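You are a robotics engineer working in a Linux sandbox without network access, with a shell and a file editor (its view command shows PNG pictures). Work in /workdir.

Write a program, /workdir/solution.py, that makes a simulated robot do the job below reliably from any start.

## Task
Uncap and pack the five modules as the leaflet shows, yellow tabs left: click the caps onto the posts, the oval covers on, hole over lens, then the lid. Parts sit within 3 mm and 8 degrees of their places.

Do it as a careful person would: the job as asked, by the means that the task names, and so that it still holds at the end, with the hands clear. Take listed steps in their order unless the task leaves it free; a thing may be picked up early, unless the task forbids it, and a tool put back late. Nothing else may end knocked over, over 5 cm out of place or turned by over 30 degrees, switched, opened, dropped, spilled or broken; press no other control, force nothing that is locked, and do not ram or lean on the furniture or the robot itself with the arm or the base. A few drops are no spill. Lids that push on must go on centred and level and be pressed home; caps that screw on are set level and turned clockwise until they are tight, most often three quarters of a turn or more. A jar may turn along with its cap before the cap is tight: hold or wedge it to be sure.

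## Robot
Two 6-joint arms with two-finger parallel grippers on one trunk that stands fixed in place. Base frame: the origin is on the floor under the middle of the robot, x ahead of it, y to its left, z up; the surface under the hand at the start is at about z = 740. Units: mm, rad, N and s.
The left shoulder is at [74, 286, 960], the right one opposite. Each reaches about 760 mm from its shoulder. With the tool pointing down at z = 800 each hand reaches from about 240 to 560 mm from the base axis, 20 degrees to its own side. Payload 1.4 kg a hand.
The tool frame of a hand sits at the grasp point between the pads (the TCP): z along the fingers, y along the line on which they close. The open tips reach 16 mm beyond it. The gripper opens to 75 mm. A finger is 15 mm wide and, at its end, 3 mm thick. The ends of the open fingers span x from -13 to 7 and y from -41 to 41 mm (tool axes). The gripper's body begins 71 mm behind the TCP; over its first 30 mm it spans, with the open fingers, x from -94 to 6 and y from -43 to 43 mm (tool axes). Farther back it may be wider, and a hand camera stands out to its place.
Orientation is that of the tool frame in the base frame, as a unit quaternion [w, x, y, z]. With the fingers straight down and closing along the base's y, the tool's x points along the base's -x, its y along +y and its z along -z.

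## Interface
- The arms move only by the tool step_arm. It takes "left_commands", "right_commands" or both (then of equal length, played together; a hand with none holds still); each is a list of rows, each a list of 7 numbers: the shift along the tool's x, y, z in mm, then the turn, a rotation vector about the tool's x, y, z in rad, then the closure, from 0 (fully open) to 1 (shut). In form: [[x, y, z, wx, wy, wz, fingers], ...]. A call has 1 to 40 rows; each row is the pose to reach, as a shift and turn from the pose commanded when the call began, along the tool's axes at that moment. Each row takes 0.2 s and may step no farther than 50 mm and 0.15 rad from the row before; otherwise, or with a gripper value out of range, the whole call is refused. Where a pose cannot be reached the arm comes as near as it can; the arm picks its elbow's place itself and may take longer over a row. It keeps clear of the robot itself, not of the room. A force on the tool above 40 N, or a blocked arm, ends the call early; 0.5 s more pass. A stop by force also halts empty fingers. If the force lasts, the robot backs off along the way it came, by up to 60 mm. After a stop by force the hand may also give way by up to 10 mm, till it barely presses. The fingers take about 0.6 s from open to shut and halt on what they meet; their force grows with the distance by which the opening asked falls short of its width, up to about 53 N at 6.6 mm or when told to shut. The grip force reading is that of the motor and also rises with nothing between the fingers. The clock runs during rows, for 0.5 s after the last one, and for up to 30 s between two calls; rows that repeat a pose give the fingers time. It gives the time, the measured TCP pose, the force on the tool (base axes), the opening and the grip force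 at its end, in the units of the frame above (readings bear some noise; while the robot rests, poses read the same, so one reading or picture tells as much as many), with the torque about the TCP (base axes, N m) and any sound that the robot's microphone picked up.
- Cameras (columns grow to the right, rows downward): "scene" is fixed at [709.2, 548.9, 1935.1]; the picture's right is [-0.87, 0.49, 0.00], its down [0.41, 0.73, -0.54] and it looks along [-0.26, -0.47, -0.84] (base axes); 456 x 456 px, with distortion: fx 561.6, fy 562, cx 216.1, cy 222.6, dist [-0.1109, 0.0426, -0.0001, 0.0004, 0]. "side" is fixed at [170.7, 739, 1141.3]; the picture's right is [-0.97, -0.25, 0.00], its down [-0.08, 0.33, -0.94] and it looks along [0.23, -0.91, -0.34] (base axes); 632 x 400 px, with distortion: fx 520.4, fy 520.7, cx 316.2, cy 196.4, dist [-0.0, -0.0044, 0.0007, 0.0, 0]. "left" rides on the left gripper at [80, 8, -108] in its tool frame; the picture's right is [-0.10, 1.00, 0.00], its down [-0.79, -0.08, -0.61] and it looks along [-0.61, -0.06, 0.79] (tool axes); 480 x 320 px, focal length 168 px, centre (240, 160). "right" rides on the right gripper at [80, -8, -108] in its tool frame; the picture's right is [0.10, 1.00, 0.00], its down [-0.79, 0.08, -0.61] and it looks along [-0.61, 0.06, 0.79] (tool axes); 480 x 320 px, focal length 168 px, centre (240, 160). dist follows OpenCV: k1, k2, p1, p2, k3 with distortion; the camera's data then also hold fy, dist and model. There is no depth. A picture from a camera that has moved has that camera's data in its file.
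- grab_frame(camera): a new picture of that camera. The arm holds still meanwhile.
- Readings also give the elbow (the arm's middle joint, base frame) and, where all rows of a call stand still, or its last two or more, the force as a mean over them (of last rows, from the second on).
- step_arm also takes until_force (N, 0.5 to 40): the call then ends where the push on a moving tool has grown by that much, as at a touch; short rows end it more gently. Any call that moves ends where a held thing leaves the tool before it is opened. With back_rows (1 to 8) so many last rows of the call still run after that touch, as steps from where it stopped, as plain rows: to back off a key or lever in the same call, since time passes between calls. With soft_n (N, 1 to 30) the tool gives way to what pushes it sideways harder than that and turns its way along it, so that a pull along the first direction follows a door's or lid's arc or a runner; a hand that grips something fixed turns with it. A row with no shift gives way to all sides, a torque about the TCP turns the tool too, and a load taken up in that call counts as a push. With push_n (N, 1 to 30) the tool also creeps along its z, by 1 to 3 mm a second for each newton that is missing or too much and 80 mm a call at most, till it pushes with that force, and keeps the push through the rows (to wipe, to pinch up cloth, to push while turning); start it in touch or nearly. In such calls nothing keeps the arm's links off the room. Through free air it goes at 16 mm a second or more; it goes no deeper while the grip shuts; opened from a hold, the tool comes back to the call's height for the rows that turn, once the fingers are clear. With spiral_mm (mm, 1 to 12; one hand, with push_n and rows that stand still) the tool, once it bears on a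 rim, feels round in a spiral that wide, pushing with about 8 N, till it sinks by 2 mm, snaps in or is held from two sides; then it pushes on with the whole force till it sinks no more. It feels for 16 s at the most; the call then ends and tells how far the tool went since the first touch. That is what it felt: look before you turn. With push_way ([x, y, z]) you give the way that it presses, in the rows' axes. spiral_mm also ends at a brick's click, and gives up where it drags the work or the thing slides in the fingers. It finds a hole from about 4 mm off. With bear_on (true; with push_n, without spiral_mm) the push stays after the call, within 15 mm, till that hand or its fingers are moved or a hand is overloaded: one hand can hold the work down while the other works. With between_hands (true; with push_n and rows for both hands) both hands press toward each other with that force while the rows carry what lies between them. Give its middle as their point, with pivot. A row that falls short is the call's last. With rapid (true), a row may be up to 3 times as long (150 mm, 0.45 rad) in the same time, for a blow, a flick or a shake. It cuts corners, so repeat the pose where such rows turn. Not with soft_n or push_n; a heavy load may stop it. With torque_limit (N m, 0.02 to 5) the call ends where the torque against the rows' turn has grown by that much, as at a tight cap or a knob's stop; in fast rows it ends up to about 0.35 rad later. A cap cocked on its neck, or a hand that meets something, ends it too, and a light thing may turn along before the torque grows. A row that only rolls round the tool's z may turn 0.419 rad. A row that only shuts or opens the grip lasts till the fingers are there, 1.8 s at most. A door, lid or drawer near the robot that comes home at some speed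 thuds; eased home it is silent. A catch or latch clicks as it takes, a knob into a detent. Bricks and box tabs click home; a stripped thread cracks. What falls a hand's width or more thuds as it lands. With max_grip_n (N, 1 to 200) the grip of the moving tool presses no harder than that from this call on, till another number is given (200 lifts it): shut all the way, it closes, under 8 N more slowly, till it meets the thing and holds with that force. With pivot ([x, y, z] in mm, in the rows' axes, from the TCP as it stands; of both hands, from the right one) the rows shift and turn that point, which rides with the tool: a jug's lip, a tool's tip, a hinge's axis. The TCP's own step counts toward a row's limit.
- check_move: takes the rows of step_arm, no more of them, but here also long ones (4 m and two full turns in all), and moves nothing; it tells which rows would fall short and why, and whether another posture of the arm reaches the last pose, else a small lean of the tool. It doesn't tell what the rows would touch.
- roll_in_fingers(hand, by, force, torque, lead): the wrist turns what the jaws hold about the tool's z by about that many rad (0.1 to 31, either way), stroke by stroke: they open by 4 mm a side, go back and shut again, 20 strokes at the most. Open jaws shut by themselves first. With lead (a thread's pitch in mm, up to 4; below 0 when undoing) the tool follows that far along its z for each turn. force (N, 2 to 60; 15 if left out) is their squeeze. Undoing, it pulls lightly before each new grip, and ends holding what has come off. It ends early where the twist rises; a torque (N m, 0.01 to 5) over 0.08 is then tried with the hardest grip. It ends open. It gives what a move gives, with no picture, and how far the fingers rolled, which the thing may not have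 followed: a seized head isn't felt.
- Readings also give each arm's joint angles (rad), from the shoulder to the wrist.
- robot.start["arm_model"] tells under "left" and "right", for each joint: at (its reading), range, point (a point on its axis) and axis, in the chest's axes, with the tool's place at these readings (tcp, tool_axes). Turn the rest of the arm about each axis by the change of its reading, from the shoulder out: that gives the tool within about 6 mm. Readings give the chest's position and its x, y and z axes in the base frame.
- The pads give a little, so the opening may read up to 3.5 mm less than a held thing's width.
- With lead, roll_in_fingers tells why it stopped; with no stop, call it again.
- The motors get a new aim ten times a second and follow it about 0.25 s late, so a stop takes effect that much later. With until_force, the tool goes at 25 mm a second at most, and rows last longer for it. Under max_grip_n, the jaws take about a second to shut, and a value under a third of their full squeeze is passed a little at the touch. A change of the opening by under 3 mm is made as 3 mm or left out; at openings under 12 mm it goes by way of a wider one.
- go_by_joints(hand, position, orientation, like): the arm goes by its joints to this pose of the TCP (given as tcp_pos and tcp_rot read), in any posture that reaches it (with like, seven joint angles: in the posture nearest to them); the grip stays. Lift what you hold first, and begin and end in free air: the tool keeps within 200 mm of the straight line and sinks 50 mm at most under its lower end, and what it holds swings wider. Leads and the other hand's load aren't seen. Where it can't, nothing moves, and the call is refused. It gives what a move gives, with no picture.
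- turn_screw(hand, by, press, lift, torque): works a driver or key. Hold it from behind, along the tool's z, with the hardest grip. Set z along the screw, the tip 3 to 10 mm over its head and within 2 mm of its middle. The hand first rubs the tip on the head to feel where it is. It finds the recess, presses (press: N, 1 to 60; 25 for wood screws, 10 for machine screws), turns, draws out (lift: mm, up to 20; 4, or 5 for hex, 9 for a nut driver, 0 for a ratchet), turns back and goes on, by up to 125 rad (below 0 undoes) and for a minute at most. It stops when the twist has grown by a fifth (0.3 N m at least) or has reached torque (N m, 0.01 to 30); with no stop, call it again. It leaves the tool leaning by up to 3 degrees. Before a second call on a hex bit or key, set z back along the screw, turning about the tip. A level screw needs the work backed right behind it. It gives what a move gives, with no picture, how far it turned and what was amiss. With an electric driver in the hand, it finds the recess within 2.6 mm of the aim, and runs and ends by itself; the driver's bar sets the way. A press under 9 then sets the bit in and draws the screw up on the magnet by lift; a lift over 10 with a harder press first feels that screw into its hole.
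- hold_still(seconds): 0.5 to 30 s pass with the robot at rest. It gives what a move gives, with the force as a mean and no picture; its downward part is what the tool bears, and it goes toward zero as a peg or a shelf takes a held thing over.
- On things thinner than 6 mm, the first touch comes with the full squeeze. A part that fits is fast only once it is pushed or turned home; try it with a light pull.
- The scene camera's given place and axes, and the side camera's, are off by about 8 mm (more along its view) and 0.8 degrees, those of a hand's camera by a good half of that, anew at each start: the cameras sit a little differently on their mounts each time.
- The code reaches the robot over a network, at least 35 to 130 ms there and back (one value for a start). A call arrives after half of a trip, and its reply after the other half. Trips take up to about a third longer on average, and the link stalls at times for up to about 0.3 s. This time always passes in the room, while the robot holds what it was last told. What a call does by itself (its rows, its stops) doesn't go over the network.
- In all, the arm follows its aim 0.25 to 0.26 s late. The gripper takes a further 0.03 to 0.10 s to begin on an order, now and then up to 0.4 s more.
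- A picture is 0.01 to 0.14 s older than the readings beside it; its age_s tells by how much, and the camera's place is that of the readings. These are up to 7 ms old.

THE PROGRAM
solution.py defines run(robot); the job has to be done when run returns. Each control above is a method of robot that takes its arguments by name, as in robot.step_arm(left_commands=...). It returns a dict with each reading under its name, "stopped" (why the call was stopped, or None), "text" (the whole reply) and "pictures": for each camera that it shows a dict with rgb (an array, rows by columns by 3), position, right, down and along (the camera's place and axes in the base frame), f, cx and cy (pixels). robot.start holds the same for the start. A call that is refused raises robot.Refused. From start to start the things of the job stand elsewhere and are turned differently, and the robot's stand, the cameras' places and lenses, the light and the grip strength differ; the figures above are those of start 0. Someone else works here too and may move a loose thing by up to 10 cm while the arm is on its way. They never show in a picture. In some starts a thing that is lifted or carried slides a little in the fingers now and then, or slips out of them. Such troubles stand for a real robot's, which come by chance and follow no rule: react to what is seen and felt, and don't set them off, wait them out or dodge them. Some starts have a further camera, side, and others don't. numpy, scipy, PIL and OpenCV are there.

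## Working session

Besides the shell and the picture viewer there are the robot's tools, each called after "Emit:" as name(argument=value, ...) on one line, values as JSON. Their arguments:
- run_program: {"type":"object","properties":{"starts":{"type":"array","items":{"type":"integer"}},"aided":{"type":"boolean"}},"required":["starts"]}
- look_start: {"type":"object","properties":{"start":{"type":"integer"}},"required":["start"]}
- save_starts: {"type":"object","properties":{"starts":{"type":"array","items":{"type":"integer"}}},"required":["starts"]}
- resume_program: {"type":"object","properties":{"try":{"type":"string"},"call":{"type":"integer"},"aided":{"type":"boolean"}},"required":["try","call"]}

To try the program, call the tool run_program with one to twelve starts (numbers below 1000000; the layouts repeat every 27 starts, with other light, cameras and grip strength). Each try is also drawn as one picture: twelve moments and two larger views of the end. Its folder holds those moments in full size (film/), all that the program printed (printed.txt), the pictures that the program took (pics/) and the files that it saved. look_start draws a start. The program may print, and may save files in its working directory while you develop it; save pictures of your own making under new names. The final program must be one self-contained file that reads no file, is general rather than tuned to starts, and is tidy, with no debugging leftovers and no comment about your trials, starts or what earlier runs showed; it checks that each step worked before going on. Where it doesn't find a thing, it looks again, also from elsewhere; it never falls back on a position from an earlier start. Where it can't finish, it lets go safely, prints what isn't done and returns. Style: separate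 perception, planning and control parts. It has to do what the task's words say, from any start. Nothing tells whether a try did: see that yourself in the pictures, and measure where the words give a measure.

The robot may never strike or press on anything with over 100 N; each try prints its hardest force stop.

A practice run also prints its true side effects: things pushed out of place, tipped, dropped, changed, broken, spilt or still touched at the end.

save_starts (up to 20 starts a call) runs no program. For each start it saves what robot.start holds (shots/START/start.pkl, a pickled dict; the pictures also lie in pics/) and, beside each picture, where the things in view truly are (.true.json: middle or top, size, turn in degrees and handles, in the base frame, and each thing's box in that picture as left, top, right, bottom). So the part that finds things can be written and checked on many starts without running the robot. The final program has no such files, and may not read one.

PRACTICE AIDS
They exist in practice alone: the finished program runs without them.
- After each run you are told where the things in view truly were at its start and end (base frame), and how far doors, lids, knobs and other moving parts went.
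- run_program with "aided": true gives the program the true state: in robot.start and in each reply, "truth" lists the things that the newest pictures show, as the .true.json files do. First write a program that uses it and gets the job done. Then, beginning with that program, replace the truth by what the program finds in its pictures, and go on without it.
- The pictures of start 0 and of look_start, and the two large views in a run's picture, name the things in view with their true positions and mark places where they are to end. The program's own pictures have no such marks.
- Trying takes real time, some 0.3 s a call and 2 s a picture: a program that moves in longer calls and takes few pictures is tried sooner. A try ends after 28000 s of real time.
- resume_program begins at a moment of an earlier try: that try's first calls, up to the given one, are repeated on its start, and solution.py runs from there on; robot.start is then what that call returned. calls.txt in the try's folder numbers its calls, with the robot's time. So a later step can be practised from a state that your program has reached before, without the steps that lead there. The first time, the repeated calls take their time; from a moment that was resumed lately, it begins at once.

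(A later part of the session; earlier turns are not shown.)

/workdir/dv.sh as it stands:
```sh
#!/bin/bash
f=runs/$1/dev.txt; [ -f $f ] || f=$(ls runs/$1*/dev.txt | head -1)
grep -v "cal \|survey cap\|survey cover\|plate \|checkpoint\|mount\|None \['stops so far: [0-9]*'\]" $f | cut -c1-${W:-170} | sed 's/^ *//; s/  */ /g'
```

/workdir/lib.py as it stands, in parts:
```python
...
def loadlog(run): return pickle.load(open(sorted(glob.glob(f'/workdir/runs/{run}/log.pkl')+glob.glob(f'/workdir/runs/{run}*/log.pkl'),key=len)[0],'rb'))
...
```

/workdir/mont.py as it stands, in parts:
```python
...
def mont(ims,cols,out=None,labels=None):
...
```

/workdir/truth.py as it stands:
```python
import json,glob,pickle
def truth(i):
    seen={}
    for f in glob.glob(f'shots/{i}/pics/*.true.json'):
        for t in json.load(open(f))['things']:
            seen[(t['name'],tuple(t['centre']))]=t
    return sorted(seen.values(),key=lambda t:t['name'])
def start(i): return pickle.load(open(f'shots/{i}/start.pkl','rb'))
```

```bash
cd /workdir && cat src/f_arm.py; sed -n 150,313p src/b_shapes.py; cat lib.py
```

```text
# ======================================================================================
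# Control: the arms, their calibration and their friction
# ======================================================================================

class Calibration:
    """A Kalman filter for the plate's pose and for what parts an arm's readings from the truth."""

    OFFSET, SAG, PLAY, FLANGE, DRIFT, BASE = (slice(6 * k, 6 * k + 6) for k in range(6))
    MEAN = 1e-3 * np.array([[0, 0, 0, 0, 0, 0], [0, 7, 3, 25, 45, 0], [3.2, 1.6, 0.4, 1.4, 1.7, 1.4],
                            [0, 0, 500, 0, -2, -1], [0, 0, 0, 0, 0, 0], [0, 0, 0, 0, -14, 0]]).ravel()
    SPREAD = 1e-3 * np.array([[12, 20, 20, 70, 60, 60], [0.1, 4, 3, 8, 14, 0.1], [0.6, 0.5, 0.3, 0.3, 0.4, 0.3],
                              [500, 400, 600, 3, 3, 3], [0.8, 0.8, 1.0, 1.7, 1.7, 1.2], [4e3, 4e3, 3e3, 2, 3, 0.1]]).ravel()
    OUTLIER = 14.0

    def __init__(self):
        self.start_over(np.eye(4))

    def part(self, side):
        first = 3 + len(self.MEAN) * (side == "right")
        return slice(first, first + len(self.MEAN))

    def plate(self, state=None):
        state = self.state if state is None else state
        zero = np.zeros(state.shape[:-1])
        return pose(np.stack([state[..., 0], state[..., 1], zero + TABLE_Z], -1),
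                    rotation(np.stack([zero, zero, state[..., 2]], -1)))

    def start_over(self, plate):
        self.state = np.r_[plate[:2, 3], yaw_of(plate), self.MEAN, self.MEAN]
        self.covariance = np.diag(np.r_[30, 30, 0.03, self.SPREAD, self.SPREAD] ** 2)

    def fix_plate(self):
        """Take the plate's pose as exact from now on."""
        self.covariance = self.covariance - self.covariance[:, :3] @ np.linalg.solve(self.covariance[:3, :3], self.covariance[:3])
        self.covariance[:3], self.covariance[:, :3] = 0.0, 0.0

    def forget_drift(self, side, distance):
        """What was learnt of one spot fades as the hand leaves it."""
        keep = np.exp(-distance / 120.0)
        index = np.arange(len(self.state))[self.part(side)][self.DRIFT]
        self.state[index] *= keep
        self.covariance[index] *= keep
        self.covariance[:, index] *= keep
        self.covariance[index, index] += (1 - keep ** 2) * self.SPREAD[self.DRIFT] ** 2

    def update(self, predict, seen, information):
        """Take in a relative pose that was seen; predict gives that pose for an array of states."""
        noise = np.linalg.inv(information + np.diag([1e-4] * 3 + [1.0] * 3))
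        noise += np.diag([0.08, 0.08, 0.08, 4e-4, 4e-4, 4e-4]) ** 2
        steps = np.sqrt(np.abs(np.diag(self.covariance))) * 1e-2 + 1e-7
        state = self.state
        for _ in range(3):
            errors = pose_step(inverse(seen) @ predict(np.vstack([state, state + np.diag(steps)])))
            jacobian = ((errors[1:] - errors[0]) / steps[:, None]).T
            surprise = errors[0] + jacobian @ (self.state - state)
            doubt = np.linalg.inv(jacobian @ self.covariance @ jacobian.T + noise)
            gain = self.covariance @ jacobian.T @ doubt
            state = self.state - gain @ surprise
        distance = np.sqrt(surprise @ doubt @ surprise)
        if distance < self.OUTLIER:
            self.state = state
            self.covariance = self.covariance - gain @ jacobian @ self.covariance
            self.covariance = (self.covariance + self.covariance.T) / 2
        return distance


class Link:
    """The calls to the robot, with the newest readings."""

    def __init__(self, robot):
        self.robot, self.reading, self.arms = robot, robot.start, []
        self.clicks = 0

    def call(self, name, **arguments):
        try:
            reply = getattr(self.robot, name)(**arguments)
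        except self.robot.Refused as refusal:
            raise Trouble(f"the robot refused {name}: {refusal}") from None
        self.clicks += any(sound in str(reply.get("heard")) for sound in ("snap", "click", "pop"))
        if "left_tcp_pos" in reply:
            self.reading = reply
            for arm in self.arms:
                arm.read(reply)
        return reply

    def picture(self, camera):
        return self.call("grab_frame", camera=camera)["pictures"][camera]


class Arm:
    """One arm, moved by true poses of its tool: it makes up for friction, play and offsets."""

    OPEN = 75.0
    MIDDLE = np.array([0.0, 0.45, 1.6, 1.09, np.pi / 2, 0.0])
    STIFFNESS = np.array([80e3, 80e3, 80e3, 10e3, 10e3, 10e3])      # N mm per rad
    LAG = {1: np.array([7, 23, 13, 22, 17, 10]) * 1e-3, -1: np.array([7, 28, 18, 22, 17, 14]) * 1e-3}   # by sense of turning
    BLOCKED = 0.135                                                 # the lead at which the robot takes a joint to be blocked
    SCATTER = np.array([1.5, 2, 2, 5, 4, 4]) * 1e-3                 # by how much a joint misses its mark

    def __init__(self, link, side, calibration):
        self.link, self.side, self.calibration = link, side, calibration
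        self.chain = Chain(link.reading, side)
        self.q, self.slack = self.chain.home.copy(), np.zeros(6)
        self.lag = dict(self.LAG)
        self.closure, self.mount = 0.0, None
        self.load, self.load_pose = None, None
        self.read(link.reading)
        self.aim_q = self.q.copy()
        link.arms.append(self)

    # ---- where the arm is

    def read(self, reply):
        w, x, y, z = reply[self.side + "_tcp_rot"]
        self.read_pose = pose(reply[self.side + "_tcp_pos"], Rotation.from_quat([x, y, z, w]).as_matrix())
        q = np.array(reply[self.side + "_joint angles"])[Chain.JOINTS]
        tool, jacobian = self.chain.jacobian(q)
        shift = jacobian[:3]
        q = q + shift.T @ np.linalg.solve(shift @ shift.T + 4e4 * np.eye(3), self.read_pose[:3, 3] - tool[:3, 3])
        self.take_up_slack(q)
        self.width = reply[self.side + "_gripper_width"]
        self.force = np.array(reply[self.side + "_force"])

    def take_up_slack(self, q):
        play = np.maximum(self.parameters()[Calibration.PLAY], 2e-4)
        self.slack = np.clip(self.slack + (q - self.q) / play, -1, 1)
        self.q = q

    def parameters(self, state=None):
        return (self.calibration.state if state is None else state)[..., self.calibration.part(self.side)]

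    def joint_error(self, q, slack, parameters):
        tool, points, axes = self.chain.frames(q)
        lever = apply(tool, np.array([[-44.0, 0.0, -130.0]])) - points
        load = -np.cross(axes, lever)[..., 2] / 300
        return (parameters[..., Calibration.OFFSET] + parameters[..., Calibration.DRIFT]
                + parameters[..., Calibration.SAG] * load - parameters[..., Calibration.PLAY] * slack)

    def tool_at(self, q, slack, state=None):
        parameters = self.parameters(state)
        tool = self.chain.forward(q + self.joint_error(q, slack, parameters))
        return self.footing(parameters) @ tool @ step_pose(parameters[..., Calibration.FLANGE])

    def footing(self, parameters):
        """How the arm's foot has to stand, given that the TCP reads nearly true in the middle posture."""
        true = self.chain.forward(self.MIDDLE + self.joint_error(self.MIDDLE, 0.0, parameters))
        return pose(self.chain.forward(self.MIDDLE)[:3, 3]) @ step_pose(parameters[..., Calibration.BASE]) @ pose(-true[..., :3, 3])

    @property
    def tool(self):
        return self.tool_at(self.q, self.slack)

    @property
    def from_below(self):
        return self.load is not None and self.load_pose[2, 2] > 0 and self.load.kind is MODULE

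    def joints_for(self, goal):
        """The readings at which the tool truly is at the goal, without play, and the miss."""
        parameters = self.parameters()
        goal = inverse(self.footing(parameters)) @ goal @ inverse(step_pose(parameters[Calibration.FLANGE]))
        q, miss = self.chain.solve(goal)
        return q - self.joint_error(q, 0.0, parameters), miss

    def rough_joints(self, goals):
        parameters = self.parameters()
        q, short = self.chain.posture(inverse(self.footing(parameters)) @ goals)
        return q - parameters[Calibration.OFFSET], short

    def station(self, first_joint, radius, height):
        """A tool pose with the fingers down, straight ahead of the first joint at this angle."""
        bearing = -self.chain.mirror * first_joint
        return pose([*(self.chain.base[:2] + radius * np.array([np.cos(bearing), np.sin(bearing)])), height], tool_axes(bearing))

    def force_lead(self, force, point):
        """How far the joints' commands have to be ahead to push with this force at this point."""
        tool, points, axes = self.chain.frames(self.q)
        return np.cross(axes, apply(tool @ inverse(self.tool), point) - points) @ force / self.STIFFNESS

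    def hulls(self):
        """Convex bodies that hold the whole arm."""
        hand = gripper_hulls(self.width) + [box_corners((-90, -45, -215), (5, 45, -100)), box_corners((0, -22, -134), (104, 22, -102))]
        joints, cube = self.chain.frames(self.q)[1], box_corners((-45,) * 3, (45,) * 3)
        return [apply(self.tool, hull) for hull in hand] + [np.vstack([a + cube, b + cube]) for a, b in zip(joints[:4], joints[1:5])]

    def look(self):
        shot = Shot(self.link.picture(self.side), self.tool @ self.mount)
        return shot.masked([apply(self.tool, hull) for hull in gripper_hulls(self.width)])

    def learn_from_plate(self, shot, fit):
        def predict(states):
            return inverse(self.tool_at(self.q, self.slack, states) @ self.mount) @ self.calibration.plate(states)

        distance = self.calibration.update(predict, inverse(shot.camera) @ fit.pose, fit.information)
        shot.camera = self.tool @ self.mount
        return distance

    # ---- moving

    def rows(self, aims):
        steps = pose_step(inverse(self.chain.forward(self.aim_q)) @ self.chain.forward(aims))
        return [[*map(float, step), float(self.closure)] for step in steps]

    def send(self, aims, **options):
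        """Command these joint angles, a row each."""
        aims = np.clip(np.atleast_2d(aims), self.chain.low + 0.002, self.chain.high - 0.002)
        before = self.tool
        for first in range(0, len(aims), 16):
            part = aims[first:first + 16] if len(aims) - first > 22 else aims[first:]
            reply = self.link.call("step_arm", **{self.side + "_commands": self.rows(part)}, **options)
            self.aim_q = part[-1]
            if "out of reach" in reply["text"]:
                reply = {**reply, "stopped": reply["stopped"] or "out of reach"}
            for arm in self.link.arms if reply["stopped"] else ():
                arm.regain_command()
            if reply["stopped"] or len(part) != 16:
                break
        self.calibration.forget_drift(self.side, np.linalg.norm((self.tool - before)[:3] @ [100, 0, 0, 1]))
        return reply

    def regain_command(self):
        """After a stop it is unknown what either arm's joints are told: give them a whole pose, here or near by."""
        self.aim_q = self.q.copy()
        for shift in ([0, 0, 0], [10, 0, 10], [25, 0, 25], [50, 0, 50]):
            frame = shifted(self.chain.forward(self.q), shift)
            x, y, z, w = Rotation.from_matrix(frame[:3, :3]).as_quat()
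            with contextlib.suppress(Trouble):
                self.link.call("go_by_joints", hand=self.side, position=frame[:3, 3].tolist(), orientation=[w, x, y, z])
                self.aim_q = self.chain.solve(frame)[0]
                break

    def lead(self, direction):
        """How far the command has to be ahead of each joint to move it."""
        return np.where(direction > 0, self.lag[1], -self.lag[-1]) * np.abs(direction)

    def follow(self, path, rest=2, **options):
        """Move through postures given without play, leading each joint by its friction."""
        play = self.parameters()[Calibration.PLAY]
        here, ahead, slack, aims = self.q - play * self.slack, self.aim_q - self.q, self.slack, []
        for q in path:
            moving = np.abs(q - here) > 0.0012
            direction = np.sign(q - here) * moving
            here, slack = np.where(moving, q, here), np.where(moving, direction, slack)
            ahead = np.where(moving, self.lead(direction), np.clip(ahead, -0.7 * self.lag[-1], 0.7 * self.lag[1]))
            aims.append(here + play * slack + ahead)
        reply = self.send(self.spaced(aims + aims[-1:] * rest), **options)
        self.slack = np.where(np.abs(path - path[-1]).max(0) > 0.02, slack, self.slack)
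        return reply

    def spaced(self, aims):
        """The same way with rows added where a step would be too long."""
        result, last = [], self.aim_q
        for aim in aims:
            step = pose_step(inverse(self.chain.forward(last)) @ self.chain.forward(aim))
            count = int(max(np.linalg.norm(step[:3]) / 44, np.linalg.norm(step[3:]) / 0.135, np.abs(aim - last).max() / 0.135)) + 1
            result += [last + (aim - last) * (k + 1) / count for k in range(count)]
            last = aim
        return np.array(result)

    def move(self, goal, speed=150.0, rest=2, **options):
        """Take the tool along a straight line, easing in at the end."""
        step = pose_step(inverse(self.tool) @ goal)
        seconds = max(np.linalg.norm(step[:3]) / speed, np.linalg.norm(step[3:]) / 0.5)
        count = int(np.ceil(1.3 * seconds / 0.2))
        share = 1 - (1 - np.arange(1, count + 1) / count) ** 1.4
        frames = between(self.tool, goal, share)
        return self.follow(self.joints_for(frames)[0], rest, **options)

    def swing(self, q, rest=2):
        """Go to a posture along a straight line in joint space."""
        count = int(np.abs(q - self.q).max() / 0.1) + 1
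        return self.follow(self.q + (q - self.q) * (np.arange(1, count + 1) / count)[:, None], rest)

    def settle(self, goal, tolerance=0.7, tries=8, weight=(1, 1, 0.7, 20, 20, 15)):
        """Nudge the joints until the tool is at the goal; true if it was there already."""
        subsets, weight = grid(*[[0, 1]] * 6), np.array(weight)
        for attempt in range(tries):
            tool = self.tool
            error = weight * np.r_[goal[:3, 3] - tool[:3, 3], rotation_vector(goal[:3, :3] @ tool[:3, :3].T)]
            if np.linalg.norm(error) < tolerance * (1.25 if attempt == 0 else 1):
                return attempt == 0
            columns = (weight[:, None] * self.chain.jacobian(self.q)[1]) * subsets[:, None, :]
            rows = np.swapaxes(columns, 1, 2)
            changes = np.linalg.solve(rows @ columns + 25.0 * np.eye(6), (rows @ error)[..., None])
            left = ((columns @ changes)[..., 0] - error) ** 2
            jitter = (columns * self.SCATTER * 0.6) ** 2
            cost = left.sum(1) + jitter.sum((1, 2))
            change = changes[1 + cost[1:].argmin(), :, 0]
            self.nudge(change)
        return False

    def nudge(self, change, learn=True):
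        direction = np.sign(change)
< truncated lines 295-330 >
...eight):
        """Lower a point of the tool to this height by the second joint alone: the others' friction cannot lead it astray."""
        self.nudge(np.eye(6)[1] * (height - apply(self.tool, point)[2]) / self.sweep(point)[2, 1], learn=False)

    def set_width(self, width, **options):
        self.closure = float(np.clip(1 - width / self.OPEN, 0, 1))
        return self.send([self.aim_q] * 2, **options)
            found.append(edges)
        return [np.concatenate(values) for values in zip(*found)]


class Placed:
    """A shape at a pose within another frame."""

    def __init__(self, shape, frame):
        self.shape, self.frame = shape, frame
        self.corners = apply(frame, shape.corners)

    def edges(self, eye):
        points, tangents, channel, polarity = self.shape.edges(apply(inverse(self.frame), eye))
        return apply(self.frame, points), tangents @ self.frame[:3, :3].T, channel, polarity


class Fingers(Part):
    """The outline of both fingers in the tool frame, as the hand's own camera sees it."""

    OUTER = np.column_stack([np.full(11, 6.0),
                             [1.99, 3.64, 5.01, 6.43, 7.54, 9.93, 12.47, 14.97, 17.06, 19.15, 20.83],
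                             [16.6, 10.1, 2.1, -5.9, -11.9, -17.9, -23.9, -29.9, -34.9, -39.9, -43.9]])
    INNER = np.array([(2.12, -0.39, 16.1), (-9.08, -0.12, 10.1), (-17.67, 0.23, 2.1), (-24.58, 0.59, -5.9),
                      (-32.8, 1.04, -15.9), (-40.98, 1.49, -25.9)])
    TIP = np.array([5.0, 1.2, 16.2])

    def __init__(self, width):
        self.width = width

    def outline(self, eye):
        points, tangents = [], []
        for side in (-1, 1):
            for line, sense in ((self.OUTER, -side), (self.INNER, side)):
                line = (line + [0, self.width / 2, 0]) * [1, side, 1]
                for a, b in zip(line[:-1], line[1:]):
                    points += [a + (b - a) * (k + 0.5) / 4 for k in range(4)]
                    tangents += [sense * (b - a) / np.linalg.norm(b - a)] * 4
            points.append((self.TIP + [0, self.width / 2, 0]) * [1, side, 1])
            tangents.append([0.0, -1.0, 0.0])
        return np.array(points), np.array(tangents)


def gripper_hulls(width):
    """Convex pieces of the gripper, in the tool frame, for a given opening."""
    tip = [(6.6, 0, 16), (6.6, 2, 16), (-7, 0, 16), (-7, 2, 16)]
    middle = [(6.6, 0, -13), (6.6, 7.2, -13), (-28, 0, -13), (-28, 4, -13)]
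    root = [(6.6, 0, -70), (6.6, 23, -70), (6.6, 22, -48), (-94, 0, -66), (-94, 12, -70), (-52, 0, -45)]
    hulls = [(np.array(piece, float) + [0, width / 2, 0]) * [1, side, 1]
             for side in (-1, 1) for piece in (tip + middle, middle + root)]
    half = max(45.0, width / 2 + 23)
    return hulls + [box_corners((-94, -half, -100), (6.6, half, -63))]


class Block:
    """An upright box with round corners, as an obstacle."""

    def __init__(self, frame, half_x, half_y, height, radius=0.0):
        self.centre = frame @ pose([0, 0, height / 2])
        self.half, self.radius = np.array([half_x, half_y, height / 2]), radius

    @property
    def corners(self):
        return apply(self.centre, box_corners(-self.half, self.half))

    def distance(self, points):
        beyond = np.abs((points - self.centre[:3, 3]) @ self.centre[:3, :3]) - self.half
        flat = beyond[..., :2] + self.radius
        sideways = np.linalg.norm(np.maximum(flat, 0), axis=-1) + np.minimum(flat.max(-1), 0) - self.radius
        upward = beyond[..., 2]
        return np.hypot(np.maximum(sideways, 0), np.maximum(upward, 0)) + np.minimum(np.maximum(sideways, upward), 0)


class Hollowed(Block):
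    """A block with others cut out of it."""

    def __init__(self, block, hollows):
        self.block, self.hollows = block, hollows

    def distance(self, points):
        return np.max([self.block.distance(points)] + [-hollow.distance(points) for hollow in self.hollows], axis=0)


class Kind:
    """A sort of thing: how it looks, how big it is, and where and how hard it is gripped."""

    def __init__(self, name, shape, size, height, period, low, squeeze, waist=None, steepest=46, seated=None):
        self.name, self.shape, self.height = name, shape, height
        self.seated = seated or shape   # how it looks in its seat
        self.size = size                # half length, half width and corner radius of its footprint
        self.waist = waist or size      # the same where the pads take it
        self.period = period            # the turn after which it looks the same, 0 if it is round
        self.low = low                  # the height of the finger tips' lowest corner
        self.squeeze = squeeze
        self.steepest = steepest * DEG  # how far the fingers may lean
        self.long = size[0] > 50
        self.oval = self.waist[0] < self.waist[1]

    def width(self, grips):
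        """Its width between the pads, for poses of the tool in its frame."""
        above, below = (2 * (np.abs(grips[..., :2, 1]) @ [half_x - radius, half_y - radius] + radius)
                        for half_x, half_y, radius in (self.waist, self.size))
        return np.where(grips[..., 2, 2] < 0, above, below)

    def askew(self, grips):
        """The angle by which an oval thing turns between the pads, till its flat sides lie against them."""
        return self.oval * (grips[..., 2, 2] < 0) * wrap(np.arctan2(grips[..., 1, 1], grips[..., 0, 1]), np.pi)

    def squared(self, grips):
        """The grips as they will be once the thing has settled between the pads."""
        if self.long:
            turn = np.cross(grips[..., :3, 1] * np.sign(grips[..., 1:2, 1]), [0, 1, 0])
            return pose(grips[..., :3, 3], rotation(turn) @ grips[..., :3, :3])
        return pose(axes=rotation(-self.askew(grips)[..., None] * UP)) @ grips


TABLE_Z = 740.0
TURN = 2 * np.pi
HALF_TURN = flat_pose(0, 0, 0, np.pi)
COVER_FLIP = pose([0, 0, 10.3], rotation([0, np.pi, 0]))

PLATE_TOP, POST_PITCH, POCKET_PITCH, POCKET_HALF = 10.0, 45.0, 33.6, 14.8
NEST = flat_pose(-75.0, 0, PLATE_TOP, np.pi / 2)
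POSTS = [pose([0, POST_PITCH * k, PLATE_TOP]) for k in range(-2, 3)]
POST_HEIGHT, CAP_ON_POST, CAP_ON_MODULE = 17.9, 11.7, 11.0
POCKET_FLOOR, COVER_ON_MODULE, LID_ON_BLISTER = 1.0, 12.0, 5.5
BRACKET_CORNERS = np.array([(-22.5, 71), (-17.62, 71), (-17.62, 85.02), (17.62, 85.02),
                            (17.62, 71), (22.5, 71), (22.5, 89.9), (-22.5, 89.9)])
BRACKETS = Shape(*[Rim(polygon(side * BRACKET_CORNERS + NEST[:2, 3], 5.0), PLATE_TOP, PLATE_TOP + 5, GREY, DARK)
                   for side in (-1, 1)])
PLATE_RIM = Rim(rounded_box(67.64, 118.62, 0, 12.0, (-41.25, 0)), 0, PLATE_TOP, GREY, BRIGHT, far_side=True)
POST = Solid(stack(circle(12.62, 1.6), [(4.1, 17.85), (1.88, 15.6), (0, 9.1), (0, 0)]), 30, BLUE)
BARE_PLATE = Shape(PLATE_RIM, BRACKETS, *[Placed(POST, frame) for frame in POSTS])

CAP_BODY = stack(circle(12.29, 1.6), [(2.54, 10.6), (0.23, 6.4), (0, 5.0), (0, 0)])
CAP_DISC = Mark(circle(6.79, 2.0), 10.6, GREY, BRIGHT)
MODULE_BASE = stack(circle(12.5, 1.6), [(1.1, 10.5), (0, 7.8), (0, 0)])
MODULE_HEAD = Solid(stack(rounded_box(6.66, 10.3, 6.66, 1.6), [(0, 19.75), (0, 9)]))
CONTACTS = Mark(rounded_box(5.65, 3.08, 0, 1.4), 0, GOLD, BRIGHT, facing=-1)
TAB = np.array([-12.3, -4.4, 8.5])
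COVER_BODY = Solid(stack(rounded_box(8.55, 12.55, 8.55, 1.6), [(1.0, 10.3), (0, 8.8), (0, 0)]))
COVER_RING = Mark(circle(4.41, 1.4, (0, -1.45)), 10.3, GREY, BRIGHT)
FLANGE = Mark(rounded_box(89.3, 21.95, 0, 6.0), 12, GREY, BRIGHT)
POCKETS = [flat_pose(POCKET_PITCH * k, 0, POCKET_FLOOR, np.pi) for k in range(-2, 3)]
POCKET_RIMS = [Mark(rounded_box(POCKET_HALF, POCKET_HALF, 8.2, 4.0, frame[:2, 3]), 12, GREY, DARK) for frame in POCKETS]

ROUND = (12.4, 12.4, 12.4)
CAP = Kind("cap", Shape(Solid(CAP_BODY), CAP_DISC), ROUND, 10.6, 0, 1.0, 35, steepest=31)
CAPPED = Kind("capped module",
              Shape(Solid([CAP_BODY[0] + CAP_ON_MODULE * UP, CAP_BODY[1] + CAP_ON_MODULE * UP, MODULE_BASE[-1]]),
                    Placed(CAP_DISC, pose(CAP_ON_MODULE * UP))), ROUND, 21.6, 0, 11.5, 35, steepest=31)
MODULE = Kind("module", Shape(Solid(MODULE_BASE), MODULE_HEAD), ROUND, 19.75, TURN, 12.0, 20, waist=(7.0, 10.6, 7.0),
              seated=Sunk(MODULE_HEAD.corners, 11.0))
COVER = Kind("cover", Shape(COVER_BODY, COVER_RING), (8.55, 12.55, 8.55), 10.3, TURN, 2.5, 45, steepest=53,
             seated=Shape(Sunk(COVER_BODY.corners, -1.0), COVER_RING))
OVERTURNED_COVER = Kind("overturned cover", Placed(COVER.shape, COVER_FLIP), COVER.size, 10.3, np.pi, 4.0, 30)
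BLISTER = Kind("blister", Shape(FLANGE, *POCKET_RIMS), (89.3, 21.95, 0.0), 12.0, np.pi, 5.5, 15, steepest=36)
LID = Kind("lid", Mark(rounded_box(91.5, 24.0, 0, 4.0), 19.2, GREY, BRIGHT), (92.0, 24.4, 0.0), 19.2, np.pi, 4.0, 20,
           steepest=36, seated=Mark(rounded_box(91.5, 24.0, 0, 4.0), 19.2, GREY, EITHER))
LID_OVER_TRAY = Solid(stack(rounded_box(92.0, 24.5, 2.0, 1.5), [(1.9, 19.2), (0.6, 18.6), (0, 17.2), (0, 0)]), 160, RED)

TRAY_SIZES, TRAY_RIM, TRAY_FLOOR, TRAY_HEIGHT = [(119.5, 109.5), (119.5, 69.5)], 10.5, 8.0, 13.0
LEAFLET_HALF, LEAFLET_SLANT = 211.5, 303.0
LEAFLET_FACE = pose(axes=rotation([0, -60 * DEG, 0])) @ pose([LEAFLET_SLANT / 2, 0, 0])
LEAFLET = Placed(Mark(rounded_box(LEAFLET_SLANT / 2, LEAFLET_HALF, 0, 18.0), 0, GREY, BRIGHT), LEAFLET_FACE)
import glob,pickle
for _f in sorted(glob.glob('/workdir/src/[a-y]_*.py')): exec(compile(open(_f).read(),_f,'exec'))
np.set_printoptions(precision=2,suppress=True,linewidth=170)
from truth import *; from mont import mont
def loadlog(run): return pickle.load(open(sorted(glob.glob(f'/workdir/runs/{run}/log.pkl')+glob.glob(f'/workdir/runs/{run}*/log.pkl'),key=len)[0],'rb'))
def logshot(e):
    (side,pic),=e['reply']['pictures'].items()
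    if side not in e['arms']: return Shot(pic)
    a=e['arms'][side]; return Shot(pic,a['tool']@a['mount']).masked([apply(a['tool'],h) for h in gripper_hulls(a['width'])])
def crop(shot,centre,half=40,s=5,shapes=(),gamma=1.0):
    c=np.round(centre).astype(int); hx,hy=(half,half) if np.isscalar(half) else half
    im=cv2.getRectSubPix(shot.rgb,(2*hx+1,2*hy+1),(float(c[0]),float(c[1])))
    im=cv2.resize(255*(im/255)**gamma,None,fx=s,fy=s,interpolation=cv2.INTER_CUBIC).clip(0,255).astype(np.uint8)[...,::-1].copy()
    for k,(shape,T) in enumerate(shapes):
        P,t,_,_=shape.edges(apply(inverse(T),shot.eye)); uv=shot.edge_pixels(T,P,t)[0]
        for u in uv[shot.sees(uv)]: cv2.circle(im,tuple((((u-c+[hx,hy]+.5)*s-.5)*16).clip(-1e5,1e5).astype(int)),16,[(0,255,0),(255,0,255),(255,255,0)][k%3],-1,cv2.LINE_AA,4)
    return im
def shape_ba(make,p,ps,views,iters=4,reach=(3,2,1.5,1.5),faint=5,verbose=True):
    """views: list of [shot,pose,spread,expected]"""
    p=np.array(p,float); p0=p.copy(); ps=np.array(ps,float)
    for it in range(iters):
        sh0=make(p); shs=[make(p+1e-3*np.eye(len(p))[k]) for k in range(len(p))]
        H=np.diag(1/ps**2); g=(p-p0)/ps**2; allr=[]; shares=[]
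        for v in views:
            shot,T,sp,ex=v[:4]; f=fit_shape(shot,sh0,T,sp,ex,reaches=(reach[min(it,len(reach)-1)],1.5),faintest=faint); v[1]=T=f.pose; shares.append(f.share)
            eye=apply(inverse(T),shot.eye); P,t,ch,po=sh0.edges(eye); uv,n,_=shot.edge_pixels(T,P,t); seen=shot.sees(uv)
            off=np.zeros(len(uv)); h=np.zeros(len(uv))
            for k in np.unique(ch[seen]):
                m=seen&(ch==k); off[m],h[m]=find_edges(shot.channels[k],uv[m],n[m],reach[min(it,len(reach)-1)],po[m])
            w=(h>faint)*np.minimum(1,h/(3*faint))/(1+(off/.8)**2)**2/.4**2
            Js=[]
            for s in shs:
                Q=s.edges(eye)[0]; d=((shot.project(apply(T,Q))-uv)*n).sum(1)/1e-3 if len(Q)==len(P) else np.zeros(len(P)); Js.append(np.where(abs(d)<20,d,0))
            Js=np.array(Js).T
            Jp=np.array([((shot.project(apply(T@step_pose(1e-4*e),P))-uv)*n).sum(1)/1e-4 for e in np.eye(6)]).T
            A=Jp.T@(Jp*w[:,None])+np.diag(1/np.square(sp)); B=Js.T@(Jp*w[:,None]); gp=Jp.T@(w*-off)+pose_step(inverse(ex)@T)/np.square(sp)
            H=H+Js.T@(Js*w[:,None])-B@np.linalg.solve(A,B.T); g=g+Js.T@(w*-off)-B@np.linalg.solve(A,gp); allr.append(off[h>faint])
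        p=p-np.linalg.solve(H,g)
        if verbose and it in(0,iters-1): print(it,p,'mad %.2f share %.2f'%(1.48*np.median(abs(np.concatenate(allr))),np.mean(shares)))
    if verbose: print('  sd',np.sqrt(np.diag(np.linalg.inv(H))))
    return p
def show_views(views,shape,n=24,half=30,s=4,cols=6,gamma=.6,out='v/a.png',step=1):
    mont([crop(v[0],v[0].project(apply(v[1],shape.corners.mean(0))),half,s,[(shape,v[1])],gamma) for v in views[::step][:n]],cols,out)
def last_pics(run,n=6,cols=2,s=1.5,skip=0,box=None,gamma=1.,out='v/a.png'):
    P=[e for e in loadlog(run) if e['name']=='grab_frame']; P=P[len(P)-n-skip:len(P)-skip]; ims=[]
    for e in P:
        (k,p),=e['reply']['pictures'].items(); im=p['rgb'][...,::-1]
        if box and k in('left','right'): im=im[box[1]:box[3],box[0]:box[2]]; f=s
        else: f=s*((box[2]-box[0]) if box else 480)/im.shape[1]
        ims.append(cv2.resize((255*(im/255.)**gamma).astype(np.uint8),None,fx=f,fy=f,interpolation=cv2.INTER_CUBIC))
    mont(ims,cols,out,['%d %s'%(e['n'],e['args']['camera']) for e in P])
def hand_shots(run,skip=16):
    return [(e,logshot(e)) for e in [e for e in loadlog(run) if e['name']=='grab_frame' and e['args']['camera'] in('left','right')][skip:]]
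def tpose(t): return flat_pose(*t['centre'][:2],t['foot_top_z'][0],t['yaw']*DEG)
def vis(sh,shape,T):
    P=shape.edges(apply(inverse(T),sh.eye))[0]; W=apply(T,P); return (sh.sees(sh.project(W))&(apply(inverse(sh.camera),W)[:,2]>30)).mean()
import sys as _s, types as _t
_m=_t.ModuleType('sol'); _s.modules['sol']=_m
def _kind(name): return next(v for v in globals().values() if isinstance(v, Kind) and v.name == name)
for _k,_v in list(globals().items()):
    if isinstance(_v,type) or _k=='_kind': setattr(_m,_k,_v)
def loadfits(run):
    Lg={e['n']:e for e in loadlog(run)}; F=pickle.load(open(sorted(glob.glob(f'/workdir/runs/{run}/fits.pkl')+glob.glob(f'/workdir/runs/{run}*/fits.pkl'),key=len)[0],'rb'))
    class D(dict):
        def shot(s):
            e=Lg[s['n']]; (k,p),=e['reply']['pictures'].items(); sh=Shot(p,s['camera']); sh.hidden=np.unpackbits(s['hidden'])[:sh.hidden.size].reshape(sh.hidden.shape); return sh
        def truth(s): return Lg[s['n']]['reply'].get('truth',[])
    return [D(f) for f in F if f['n'] in Lg and Lg[f['n']]['name']=='grab_frame']
def show_fits(F,half=30,s=5,cols=6,gamma=.6,start=False):
    ims=[]
    for f in F:
        sh=f.shot(); ims.append(crop(sh,sh.project(apply(f['pose'],f['shape'].corners.mean(0))),half,s,[(f['shape'],f['pose'])]+([(f['shape'],f['start'])] if start else []),gamma))
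    mont(ims,cols,'v/a.png',['%d %.2f %d'%(f['n'],f['share'],f['matched']) for f in F])
def ck(run,n):
    return pickle.load(open(glob.glob(f'/workdir/runs/{run}*/ck{n}.pkl')[0],'rb'))[0]
def dbg(*a): print(*a)
def show(*a): pass
def checkpoint(*a,**k): pass
```

```bash
cd /workdir && df -h /workdir | tail -1; du -sh runs; ./dv.sh 044_start11 | tail -42; sed -n 292,332p src/f_arm.py
```

```text
/dev/vda        252G   12G   70G  15% /
8.3G	runs
long lid 0.25 [ 412. -426.] 2
long near lid 0.17 [ 234.58 -256.72] 75
1295 survey lid [ 234.6 -256.7 740. ] yaw 75 
plan lid right cost 1.0 final False lean 15 askew -0 open 60.8 [295. -20. 740.]
1297 recognise lid [ 221.2 -256.5 739.7] yaw 90 
plan lid right cost 11.1 final True lean 13 askew -0 open 57.9 [395.27 30.31 755.48]

TROUBLE the lid is not where it was
long lid 0.29 [ 282. -428.] 0
long near lid 0.19 [ 187.19 -208.45] 93
1312 survey lid [ 187.2 -208.5 740. ] yaw 93 

TROUBLE the lid seems to be out of reach
long lid 0.35 [ 210. -352.] 90
1320 survey lid [ 210. -352. 740.] yaw 90 

TROUBLE the lid seems to be out of reach
long lid 0.31 [ 280. -440.] 178
long near lid 0.28 [ 212. -370.] 90
1328 survey lid [ 212. -370. 740.] yaw 90 

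TROUBLE the lid seems to be out of reach
long lid 0.29 [ 212. -370.] 90
long near lid 0.29 [ 212. -370.] 90
1336 survey lid [ 212. -370. 740.] yaw 90 

TROUBLE the lid seems to be out of reach
long lid 0.29 [ 280. -442.] 177
long near lid 0.28 [ 212. -372.] 90
1344 survey lid [ 212. -372. 740.] yaw 90 

TROUBLE the lid seems to be out of reach
long lid 0.28 [ 280. -442.] 177
long near lid 0.27 [ 212. -370.] 90
1352 survey lid [ 212. -370. 740.] yaw 90 

TROUBLE the lid seems to be out of reach
long lid 0.29 [ 280. -442.] 177
long near lid 0.28 [ 212. -370.] 90
1360 survey lid [ 212. -370. 740.] yaw 90 

TROUBLE the lid seems to be out of reach

    def nudge(self, change, learn=True):
        direction = np.sign(change)
        play = self.parameters()[Calibration.PLAY]
        before, ahead = self.q, self.aim_q - self.q
        travel = change + play * (direction - self.slack) * (direction != 0)
        needed = np.abs(self.lead(direction))
        lead = np.where(direction != 0, direction * np.clip(direction * ahead, needed, 1.4 * needed),
                        np.clip(ahead, -0.7 * self.lag[-1], 0.7 * self.lag[1]))
        self.send(self.spaced([before + travel + lead] * 2))
        moved = learn & ((self.q - before) * direction > 0.001)
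        for sense in (1, -1):
            felt = np.clip(sense * (self.aim_q - self.q), 0.5 * self.LAG[sense], 1.5 * self.LAG[sense])
            self.lag[sense] = self.lag[sense] + 0.3 * (moved & (direction == sense)) * (felt - self.lag[sense])

    def sweep(self, point):
        """How a point that rides with the tool moves with each of the first three joints."""
        _, points, axes = self.chain.frames(self.q)
        return np.cross(axes, apply(self.chain.forward(self.q), point) - points)[:3].T

    def downward(self, point):
        """The way that this point of the tool goes for each millimetre that the second joint lowers it."""
        way = self.sweep(point)[:, 1]
        return way / -way[2]

    def aim_dip(self, point, mouth, gap, leeway, tries=6):
        """Nudge the arm until a dip takes this point of the tool through the mouth; true if it was so already."""
        for attempt in range(tries):
            sweep, down = self.sweep(point), self.downward(point)
            away = mouth[:3, 3] - apply(self.tool, point)
            miss = np.linalg.norm((away + away[2] * down) @ mouth[:3, :2] / leeway)
            if miss < (1.4 if attempt == 0 else 1) and abs(away[2] + gap) < 2.2:
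                return attempt == 0
            change = np.linalg.solve(sweep, away - gap * down)
            worth = np.abs(change) * np.linalg.norm(sweep, axis=0) > [0.6 * min(leeway), 1.8, 0.6 * min(leeway)]
            self.nudge(np.r_[change * worth, 0, 0, 0])
        return False

    def dip(self, point, height):
        """Lower a point of the tool to this height by the second joint alone: the others' friction cannot lead it astray."""
        self.nudge(np.eye(6)[1] * (height - apply(self.tool, point)[2]) / self.sweep(point)[2, 1], learn=False)
```

```bash
cd /workdir && ./dv.sh 044_start11 | grep -n "plan lid" | head -2; ./dv.sh 044_start11 | tail -66 | head -26; cat > r1.py <<'E'
from lib import *
L=loadlog('044_start11')
for e in L:
    if 1268<e['n']<1292:
        t=[t for t in e['reply'].get('truth',[]) if 'lid' in t['name']]
        a=e['arms']['right']
        print(e['n'],e['name'],a['tool'][:3,3].round(1),'w %.1f'%a['width'],[(x['centre'],x['yaw'],x['tilt']) for x in t], e['reply'].get('heard'))
E
python r1.py
```

```text
609:plan lid right cost 0.5 final True lean 15 askew -0 open 60.8 [395.27 30.31 755.48]
611:plan lid right cost 0.1 final True lean 8 askew -0 open 60.8 [395.27 30.31 755.48]
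# 1240 step_arm None ['heard: snap']
push 23 [ 3.1 -2.3 19.4] [393.9 30.87 778.56] 16.8
in hand 1 [-0.01 -0. -0.02] [ 0.14 -0. -0.07] askew -0.7
1242 held cover [394.8 30.8 761.6] yaw -90 err [ 1.7 -0.2 -0.2] yaw -0.1 front 6.83
DOWN cover [-0.4 -0.5 -1.4 0.7 0. -0.1] -1.2 1
plan lid right cost 0.5 final True lean 15 askew -0 open 60.8 [395.27 30.31 755.48]
1248 recognise lid [ 253.1 -246.1 742.7] yaw 79 
plan lid right cost 0.1 final True lean 8 askew -0 open 60.8 [395.27 30.31 755.48]
1250 recognise lid [ 253.4 -244.1 742.3] yaw 80 
1252 sight lid [ 252.2 -243.6 741.6] yaw 79 
1254 sight lid [ 252.6 -242.7 741.1] yaw 79 
settled [0.38 0.1 0.44]
closed 15.9 expected 49.5

TROUBLE the fingers did not close on the lid
plan lid right cost 0.1 final True lean 8 askew -0 open 60.8 [395.27 30.31 755.48]

TROUBLE the lid is not where it was
long lid 0.28 [ 298. -426.] 178
long near lid 0.17 [ 240.58 -240.72] 78
1280 survey lid [ 240.6 -240.7 740. ] yaw 78 
plan lid right cost 3.3 final True lean 0 askew -0 open 55.8 [395.27 30.31 755.48]

TROUBLE the lid is not where it was
long lid 0.25 [ 412. -426.] 2
long near lid 0.17 [ 234.58 -256.72] 75
1269 step_arm [ 249.1 -257.1  822.7] w 60.7 [] None
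1270 grab_frame [ 249.1 -257.1  822.7] w 60.7 [] None
1271 step_arm [ 245.8 -236.7  825.4] w 74.8 [] None
1272 grab_frame [ 245.8 -236.7  825.4] w 74.8 [] None
1273 step_arm [ 241.2 -248.   826.9] w 74.8 [] None
1274 grab_frame [ 241.2 -248.   826.9] w 74.8 [] None
1275 step_arm [ 308.4 -219.9  855.7] w 74.8 [] None
1276 step_arm [ 230.7 -235.3  825.5] w 74.8 [] None
1277 grab_frame [ 230.7 -235.3  825.5] w 74.8 [] None
1278 step_arm [ 301.9 -218.3  842.3] w 74.8 [] None
1279 step_arm [ 244.4 -236.6  827.7] w 74.8 [] None
1280 grab_frame [ 244.4 -236.6  827.7] w 74.8 [] None
1281 step_arm [ 270.2 -261.3  820.1] w 55.6 [] None
1282 grab_frame [ 270.2 -261.3  820.1] w 55.6 [] None
1283 step_arm [ 244.4 -211.8  817.9] w 55.6 [] None
1284 grab_frame [ 244.4 -211.8  817.9] w 55.6 [] None
1285 step_arm [ 238.7 -252.6  820.8] w 55.6 [] None
1286 grab_frame [ 238.7 -252.6  820.8] w 55.6 [] None
1287 step_arm [ 241.  -233.3  825.1] w 74.6 [] None
1288 grab_frame [ 241.  -233.3  825.1] w 74.6 [] None
1289 step_arm [ 236.9 -244.6  828.2] w 74.6 [] None
1290 grab_frame [ 236.9 -244.6  828.2] w 74.6 [] None
1291 step_arm [ 283.7 -219.2  848. ] w 74.6 [] None
```

```bash
cd /workdir && cat > r1.py <<'E'
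from lib import *
L=loadlog('044_start11')
for e in L:
    if 1246<e['n']<1268:
        t=[t for t in e['reply'].get('truth',[]) if 'lid' in t['name']]
        a=e['arms']['right']
        print(e['n'],e['name'],a['tool'][:3,3].round(1),'w %.1f'%a['width'],e['reply'].get('right_force'), e['reply'].get('heard'))
ims=[];lab=[]
for e in L:
    if e['name']=='grab_frame' and e['n'] in (1248,1254,1262,1263,1264,1265,1266,1270,1280):
        (k,p),=e['reply']['pictures'].items(); ims.append(cv2.resize(p['rgb'][...,::-1],None,fx=1.3,fy=1.3)); lab.append(str(e['n']))
mont(ims,2,'v/a.png',lab)
E
python r1.py
```

```text
1247 step_arm [ 284.5 -249.3  826. ] w 60.8 [1.1, -0.4, 0.3] None
1248 grab_frame [ 284.5 -249.3  826. ] w 60.8 None None
1249 step_arm [ 281.9 -267.5  819.3] w 60.8 [-0.1, -0.3, -0.4] None
1250 grab_frame [ 281.9 -267.5  819.3] w 60.8 None None
1251 step_arm [ 252.3 -258.3  798.8] w 60.8 [3.5, -0.5, 0.5] None
1252 grab_frame [ 252.3 -258.3  798.8] w 60.8 None None
1253 step_arm [ 241.5 -261.4  778.4] w 60.8 [0.6, -0.9, 2.2] None
1254 grab_frame [ 241.5 -261.4  778.4] w 60.8 None None
1255 step_arm [ 245.3 -264.4  758.8] w 60.8 [-0.4, -0.5, 2.6] None
1256 step_arm [ 254.5 -256.1  767.4] w 60.8 [1.6, 1.8, -1.6] None
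1257 step_arm [ 245.3 -259.1  759.9] w 60.8 [-0.8, 1.9, 2.1] None
1258 step_arm [ 251.7 -257.   764.4] w 60.8 [0.7, 0.6, -2.0] None
1259 step_arm [ 246.9 -258.9  759.9] w 60.8 [-1.3, 0.9, 2.0] None
1260 step_arm [ 251.9 -257.6  763.8] w 60.8 [-0.1, 0.5, -2.4] None
1261 step_arm [ 248.5 -258.5  761. ] w 60.8 [-1.5, 0.2, 2.1] None
1262 step_arm [ 249.9 -258.3  762.3] w 60.8 [-0.8, 1.2, -2.3] None
1263 step_arm [ 252.4 -258.1  763.1] w 15.9 [-0.6, 0.9, 0.0] None
1264 step_arm [ 252.8 -258.   763.3] w 60.7 [-0.3, 0.5, -1.6] None
1265 step_arm [ 283.  -264.   819.3] w 60.7 [-1.3, 0.4, -0.7] None
1266 grab_frame [ 283.4 -263.9  819.8] w 60.7 None None
1267 step_arm [ 258.3 -214.4  827.9] w 60.7 [3.0, 0.6, -1.4] None
```

View /workdir/v/a.png

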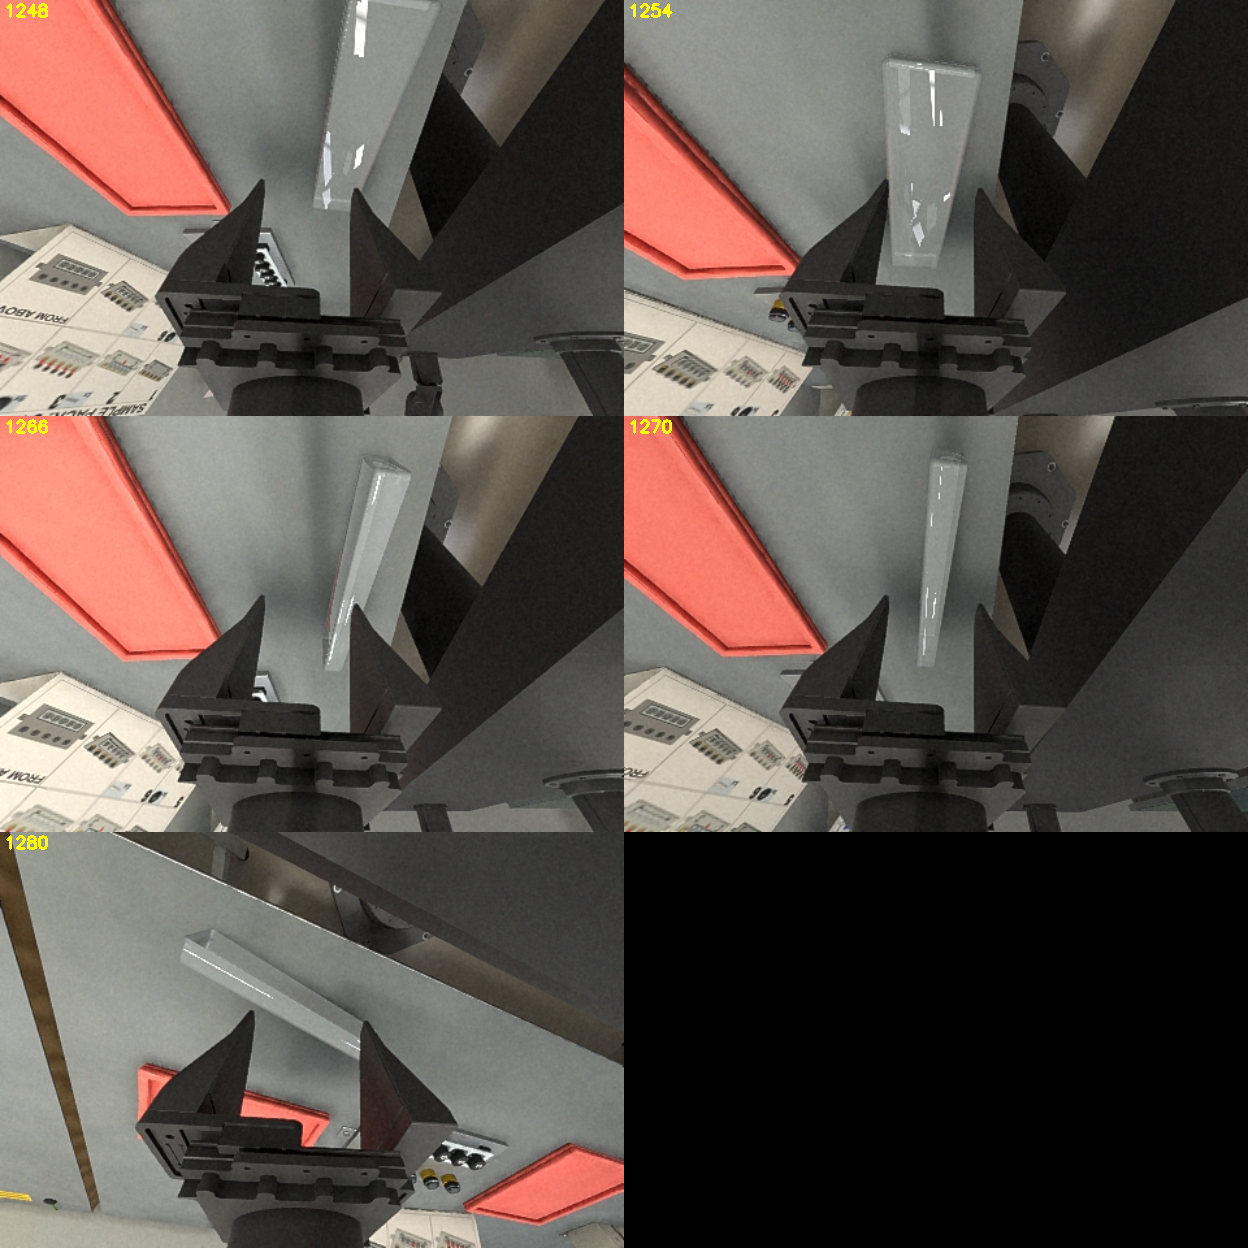

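```bash
cd /workdir && cat > r1.py <<'E'
from lib import *
L=loadlog('044_start11')
for e in L:
    if 1246<e['n']<1266 and e['name']=='step_arm':
        a=e['arms']['right']
        nxt=next(x for x in L if x['n']==e['n']+1)['arms']['right']
        print(e['n'],a['tool'][:3,3].round(1),(a['q']*1000).round(0),((nxt['aim']-a['q'])*1000).round(0), len(e['args']['right_commands']))
E
python r1.py; cat q2.py
```

```text
1247 [ 284.5 -249.3  826. ] [  227.    -2.  2465.   566.  1339. -1136.] [ -1.  -3.  11. -26. -16. -21.] 15
1249 [ 281.9 -267.5  819.3] [  237.    73.  2428.   614.  1456. -1127.] [ 1.  6. -9. 21. 17.  4.] 8
1251 [ 252.3 -258.3  798.8] [  318.    10.  2602.   456.  1461. -1065.] [  4. -19.  13. -24.  13.  10.] 8
1253 [ 241.5 -261.4  778.4] [  321.    98.  2638.   376.  1463. -1056.] [  3.  23.   3. -25.  18.  14.] 5
1255 [ 245.3 -264.4  758.8] [  326.   199.  2656.   250.  1492. -1042.] [  3.  20.   9. -22. -16.   9.] 8
1256 [ 254.5 -256.1  767.4] [  319.   141.  2656.   250.  1456. -1065.] [-15. -10.   8. -20. -19. -15.] 2
1257 [ 245.3 -259.1  759.9] [  317.   185.  2660.   250.  1455. -1066.] [-16.  22.   4. -19. -11. -18.] 2
1258 [ 251.7 -257.   764.4] [  315.   161.  2653.   250.  1455. -1044.] [-17. -16. -10. -19. -11.   5.] 2
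1259 [ 246.9 -258.9  759.9] [  314.   190.  2653.   250.  1454. -1049.] [-15.  18.  -7. -19. -11. -23.] 2
1260 [ 251.9 -257.6  763.8] [  314.   164.  2653.   250.  1454. -1068.] [ -8. -16.  -7. -19. -10. -13.] 2
1261 [ 248.5 -258.5  761. ] [  314.   183.  2653.   250.  1454. -1054.] [-12.  21.  -7. -19. -11.   8.] 2
1262 [ 249.9 -258.3  762.3] [  312.   173.  2653.   250.  1454. -1052.] [-12. -22.  -6. -19. -11.   4.] 2
1263 [ 252.4 -258.1  763.1] [  309.   168.  2653.   244.  1454. -1052.] [ -9. -17.  -6. -13. -11.   4.] 2
1264 [ 252.8 -258.   763.3] [  309.   169.  2652.   245.  1454. -1052.] [ -9. -17.  -5. -14. -11.   4.] 2
1265 [ 283.  -264.   819.3] [  248.    68.  2431.   602.  1461. -1121.] [-12.  10.  -9.  24.  12. -11.] 9
import sys
from lib import *
L=loadlog(sys.argv[1]); side=sys.argv[2]
for n in range(int(sys.argv[3]),int(sys.argv[4])+1):
    e=next(e for e in L if e['n']==n); a=e['arms'][side]
    rows=e['args'].get(side+'_commands')
    print(n,e['name'],len(rows) if rows else '-', 'tool',a['tool'][:3,3].round(0),'q',a['q'].round(3),'aim-q(before upd)',((a['aim']-a['q'])*1e3).round(0),e['reply'].get(side+'_force'), e['reply']['stopped'])
```

```bash
cd /workdir && ls -la runs/044_start9/ | head -8; ls -la runs/04[34]*/log.pkl | awk '{print $5/1e6, $9}'; cat > r2.py <<'E'
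from lib import *
import glob
rows=[]
for f in sorted(glob.glob('runs/04[234]*/log.pkl')):
    L=pickle.load(open(f,'rb'))
    for i,e in enumerate(L[1:-1],1):
        if e['name']!='step_arm' or e['reply']['stopped']: continue
        side='left' if 'left_commands' in e['args'] else 'right'
        c=np.array(e['args'][side+'_commands'])
        a,p,nx=e['arms'][side],L[i-1]['arms'][side],L[i+1]['arms'][side]
        if L[i+1]['name']=='go_by_joints': continue
        rest=int((np.abs(c-c[-1]).max(1)<1e-9).sum())
        rows.append(dict(run=f.split('/')[1],n=e['n'],side=side,rows=len(c),rest=rest,q=a['q'],q0=p['q'],aim=nx['aim'],aim0=a['aim'],tool=a['tool'],force=e['reply'][side+'_force']))
    del L
pickle.dump(rows,open('fric.pkl','wb')); print(len(rows))
E
python r2.py
```

```text
total 235504
drwxr-xr-x  4 agent agent      4096 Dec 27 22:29 .
drwxr-xr-x 82 agent agent      4096 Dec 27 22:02 ..
-rw-r--r--  1 agent agent     32825 Jan  1  1970 calls.txt
-rw-r--r--  1 agent agent     66324 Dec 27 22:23 ck1051.pkl
-rw-r--r--  1 agent agent     66329 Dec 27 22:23 ck1068.pkl
-rw-r--r--  1 agent agent     66141 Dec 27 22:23 ck1088.pkl
-rw-r--r--  1 agent agent     66325 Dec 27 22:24 ck1106.pkl
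253.652 runs/043_start0/log.pkl
176.111 runs/043_start1/log.pkl
43.9317 runs/043_start2/log.pkl
137.701 runs/043_start7/log.pkl
176.484 runs/043_start8/log.pkl
165.439 runs/044_start10/log.pkl
179.29 runs/044_start11/log.pkl
227.937 runs/044_start13/log.pkl
155.759 runs/044_start14/log.pkl
373.94 runs/044_start15/log.pkl
493.044 runs/044_start16/log.pkl
173.528 runs/044_start20/log.pkl
189.516 runs/044_start9/log.pkl
16247
```

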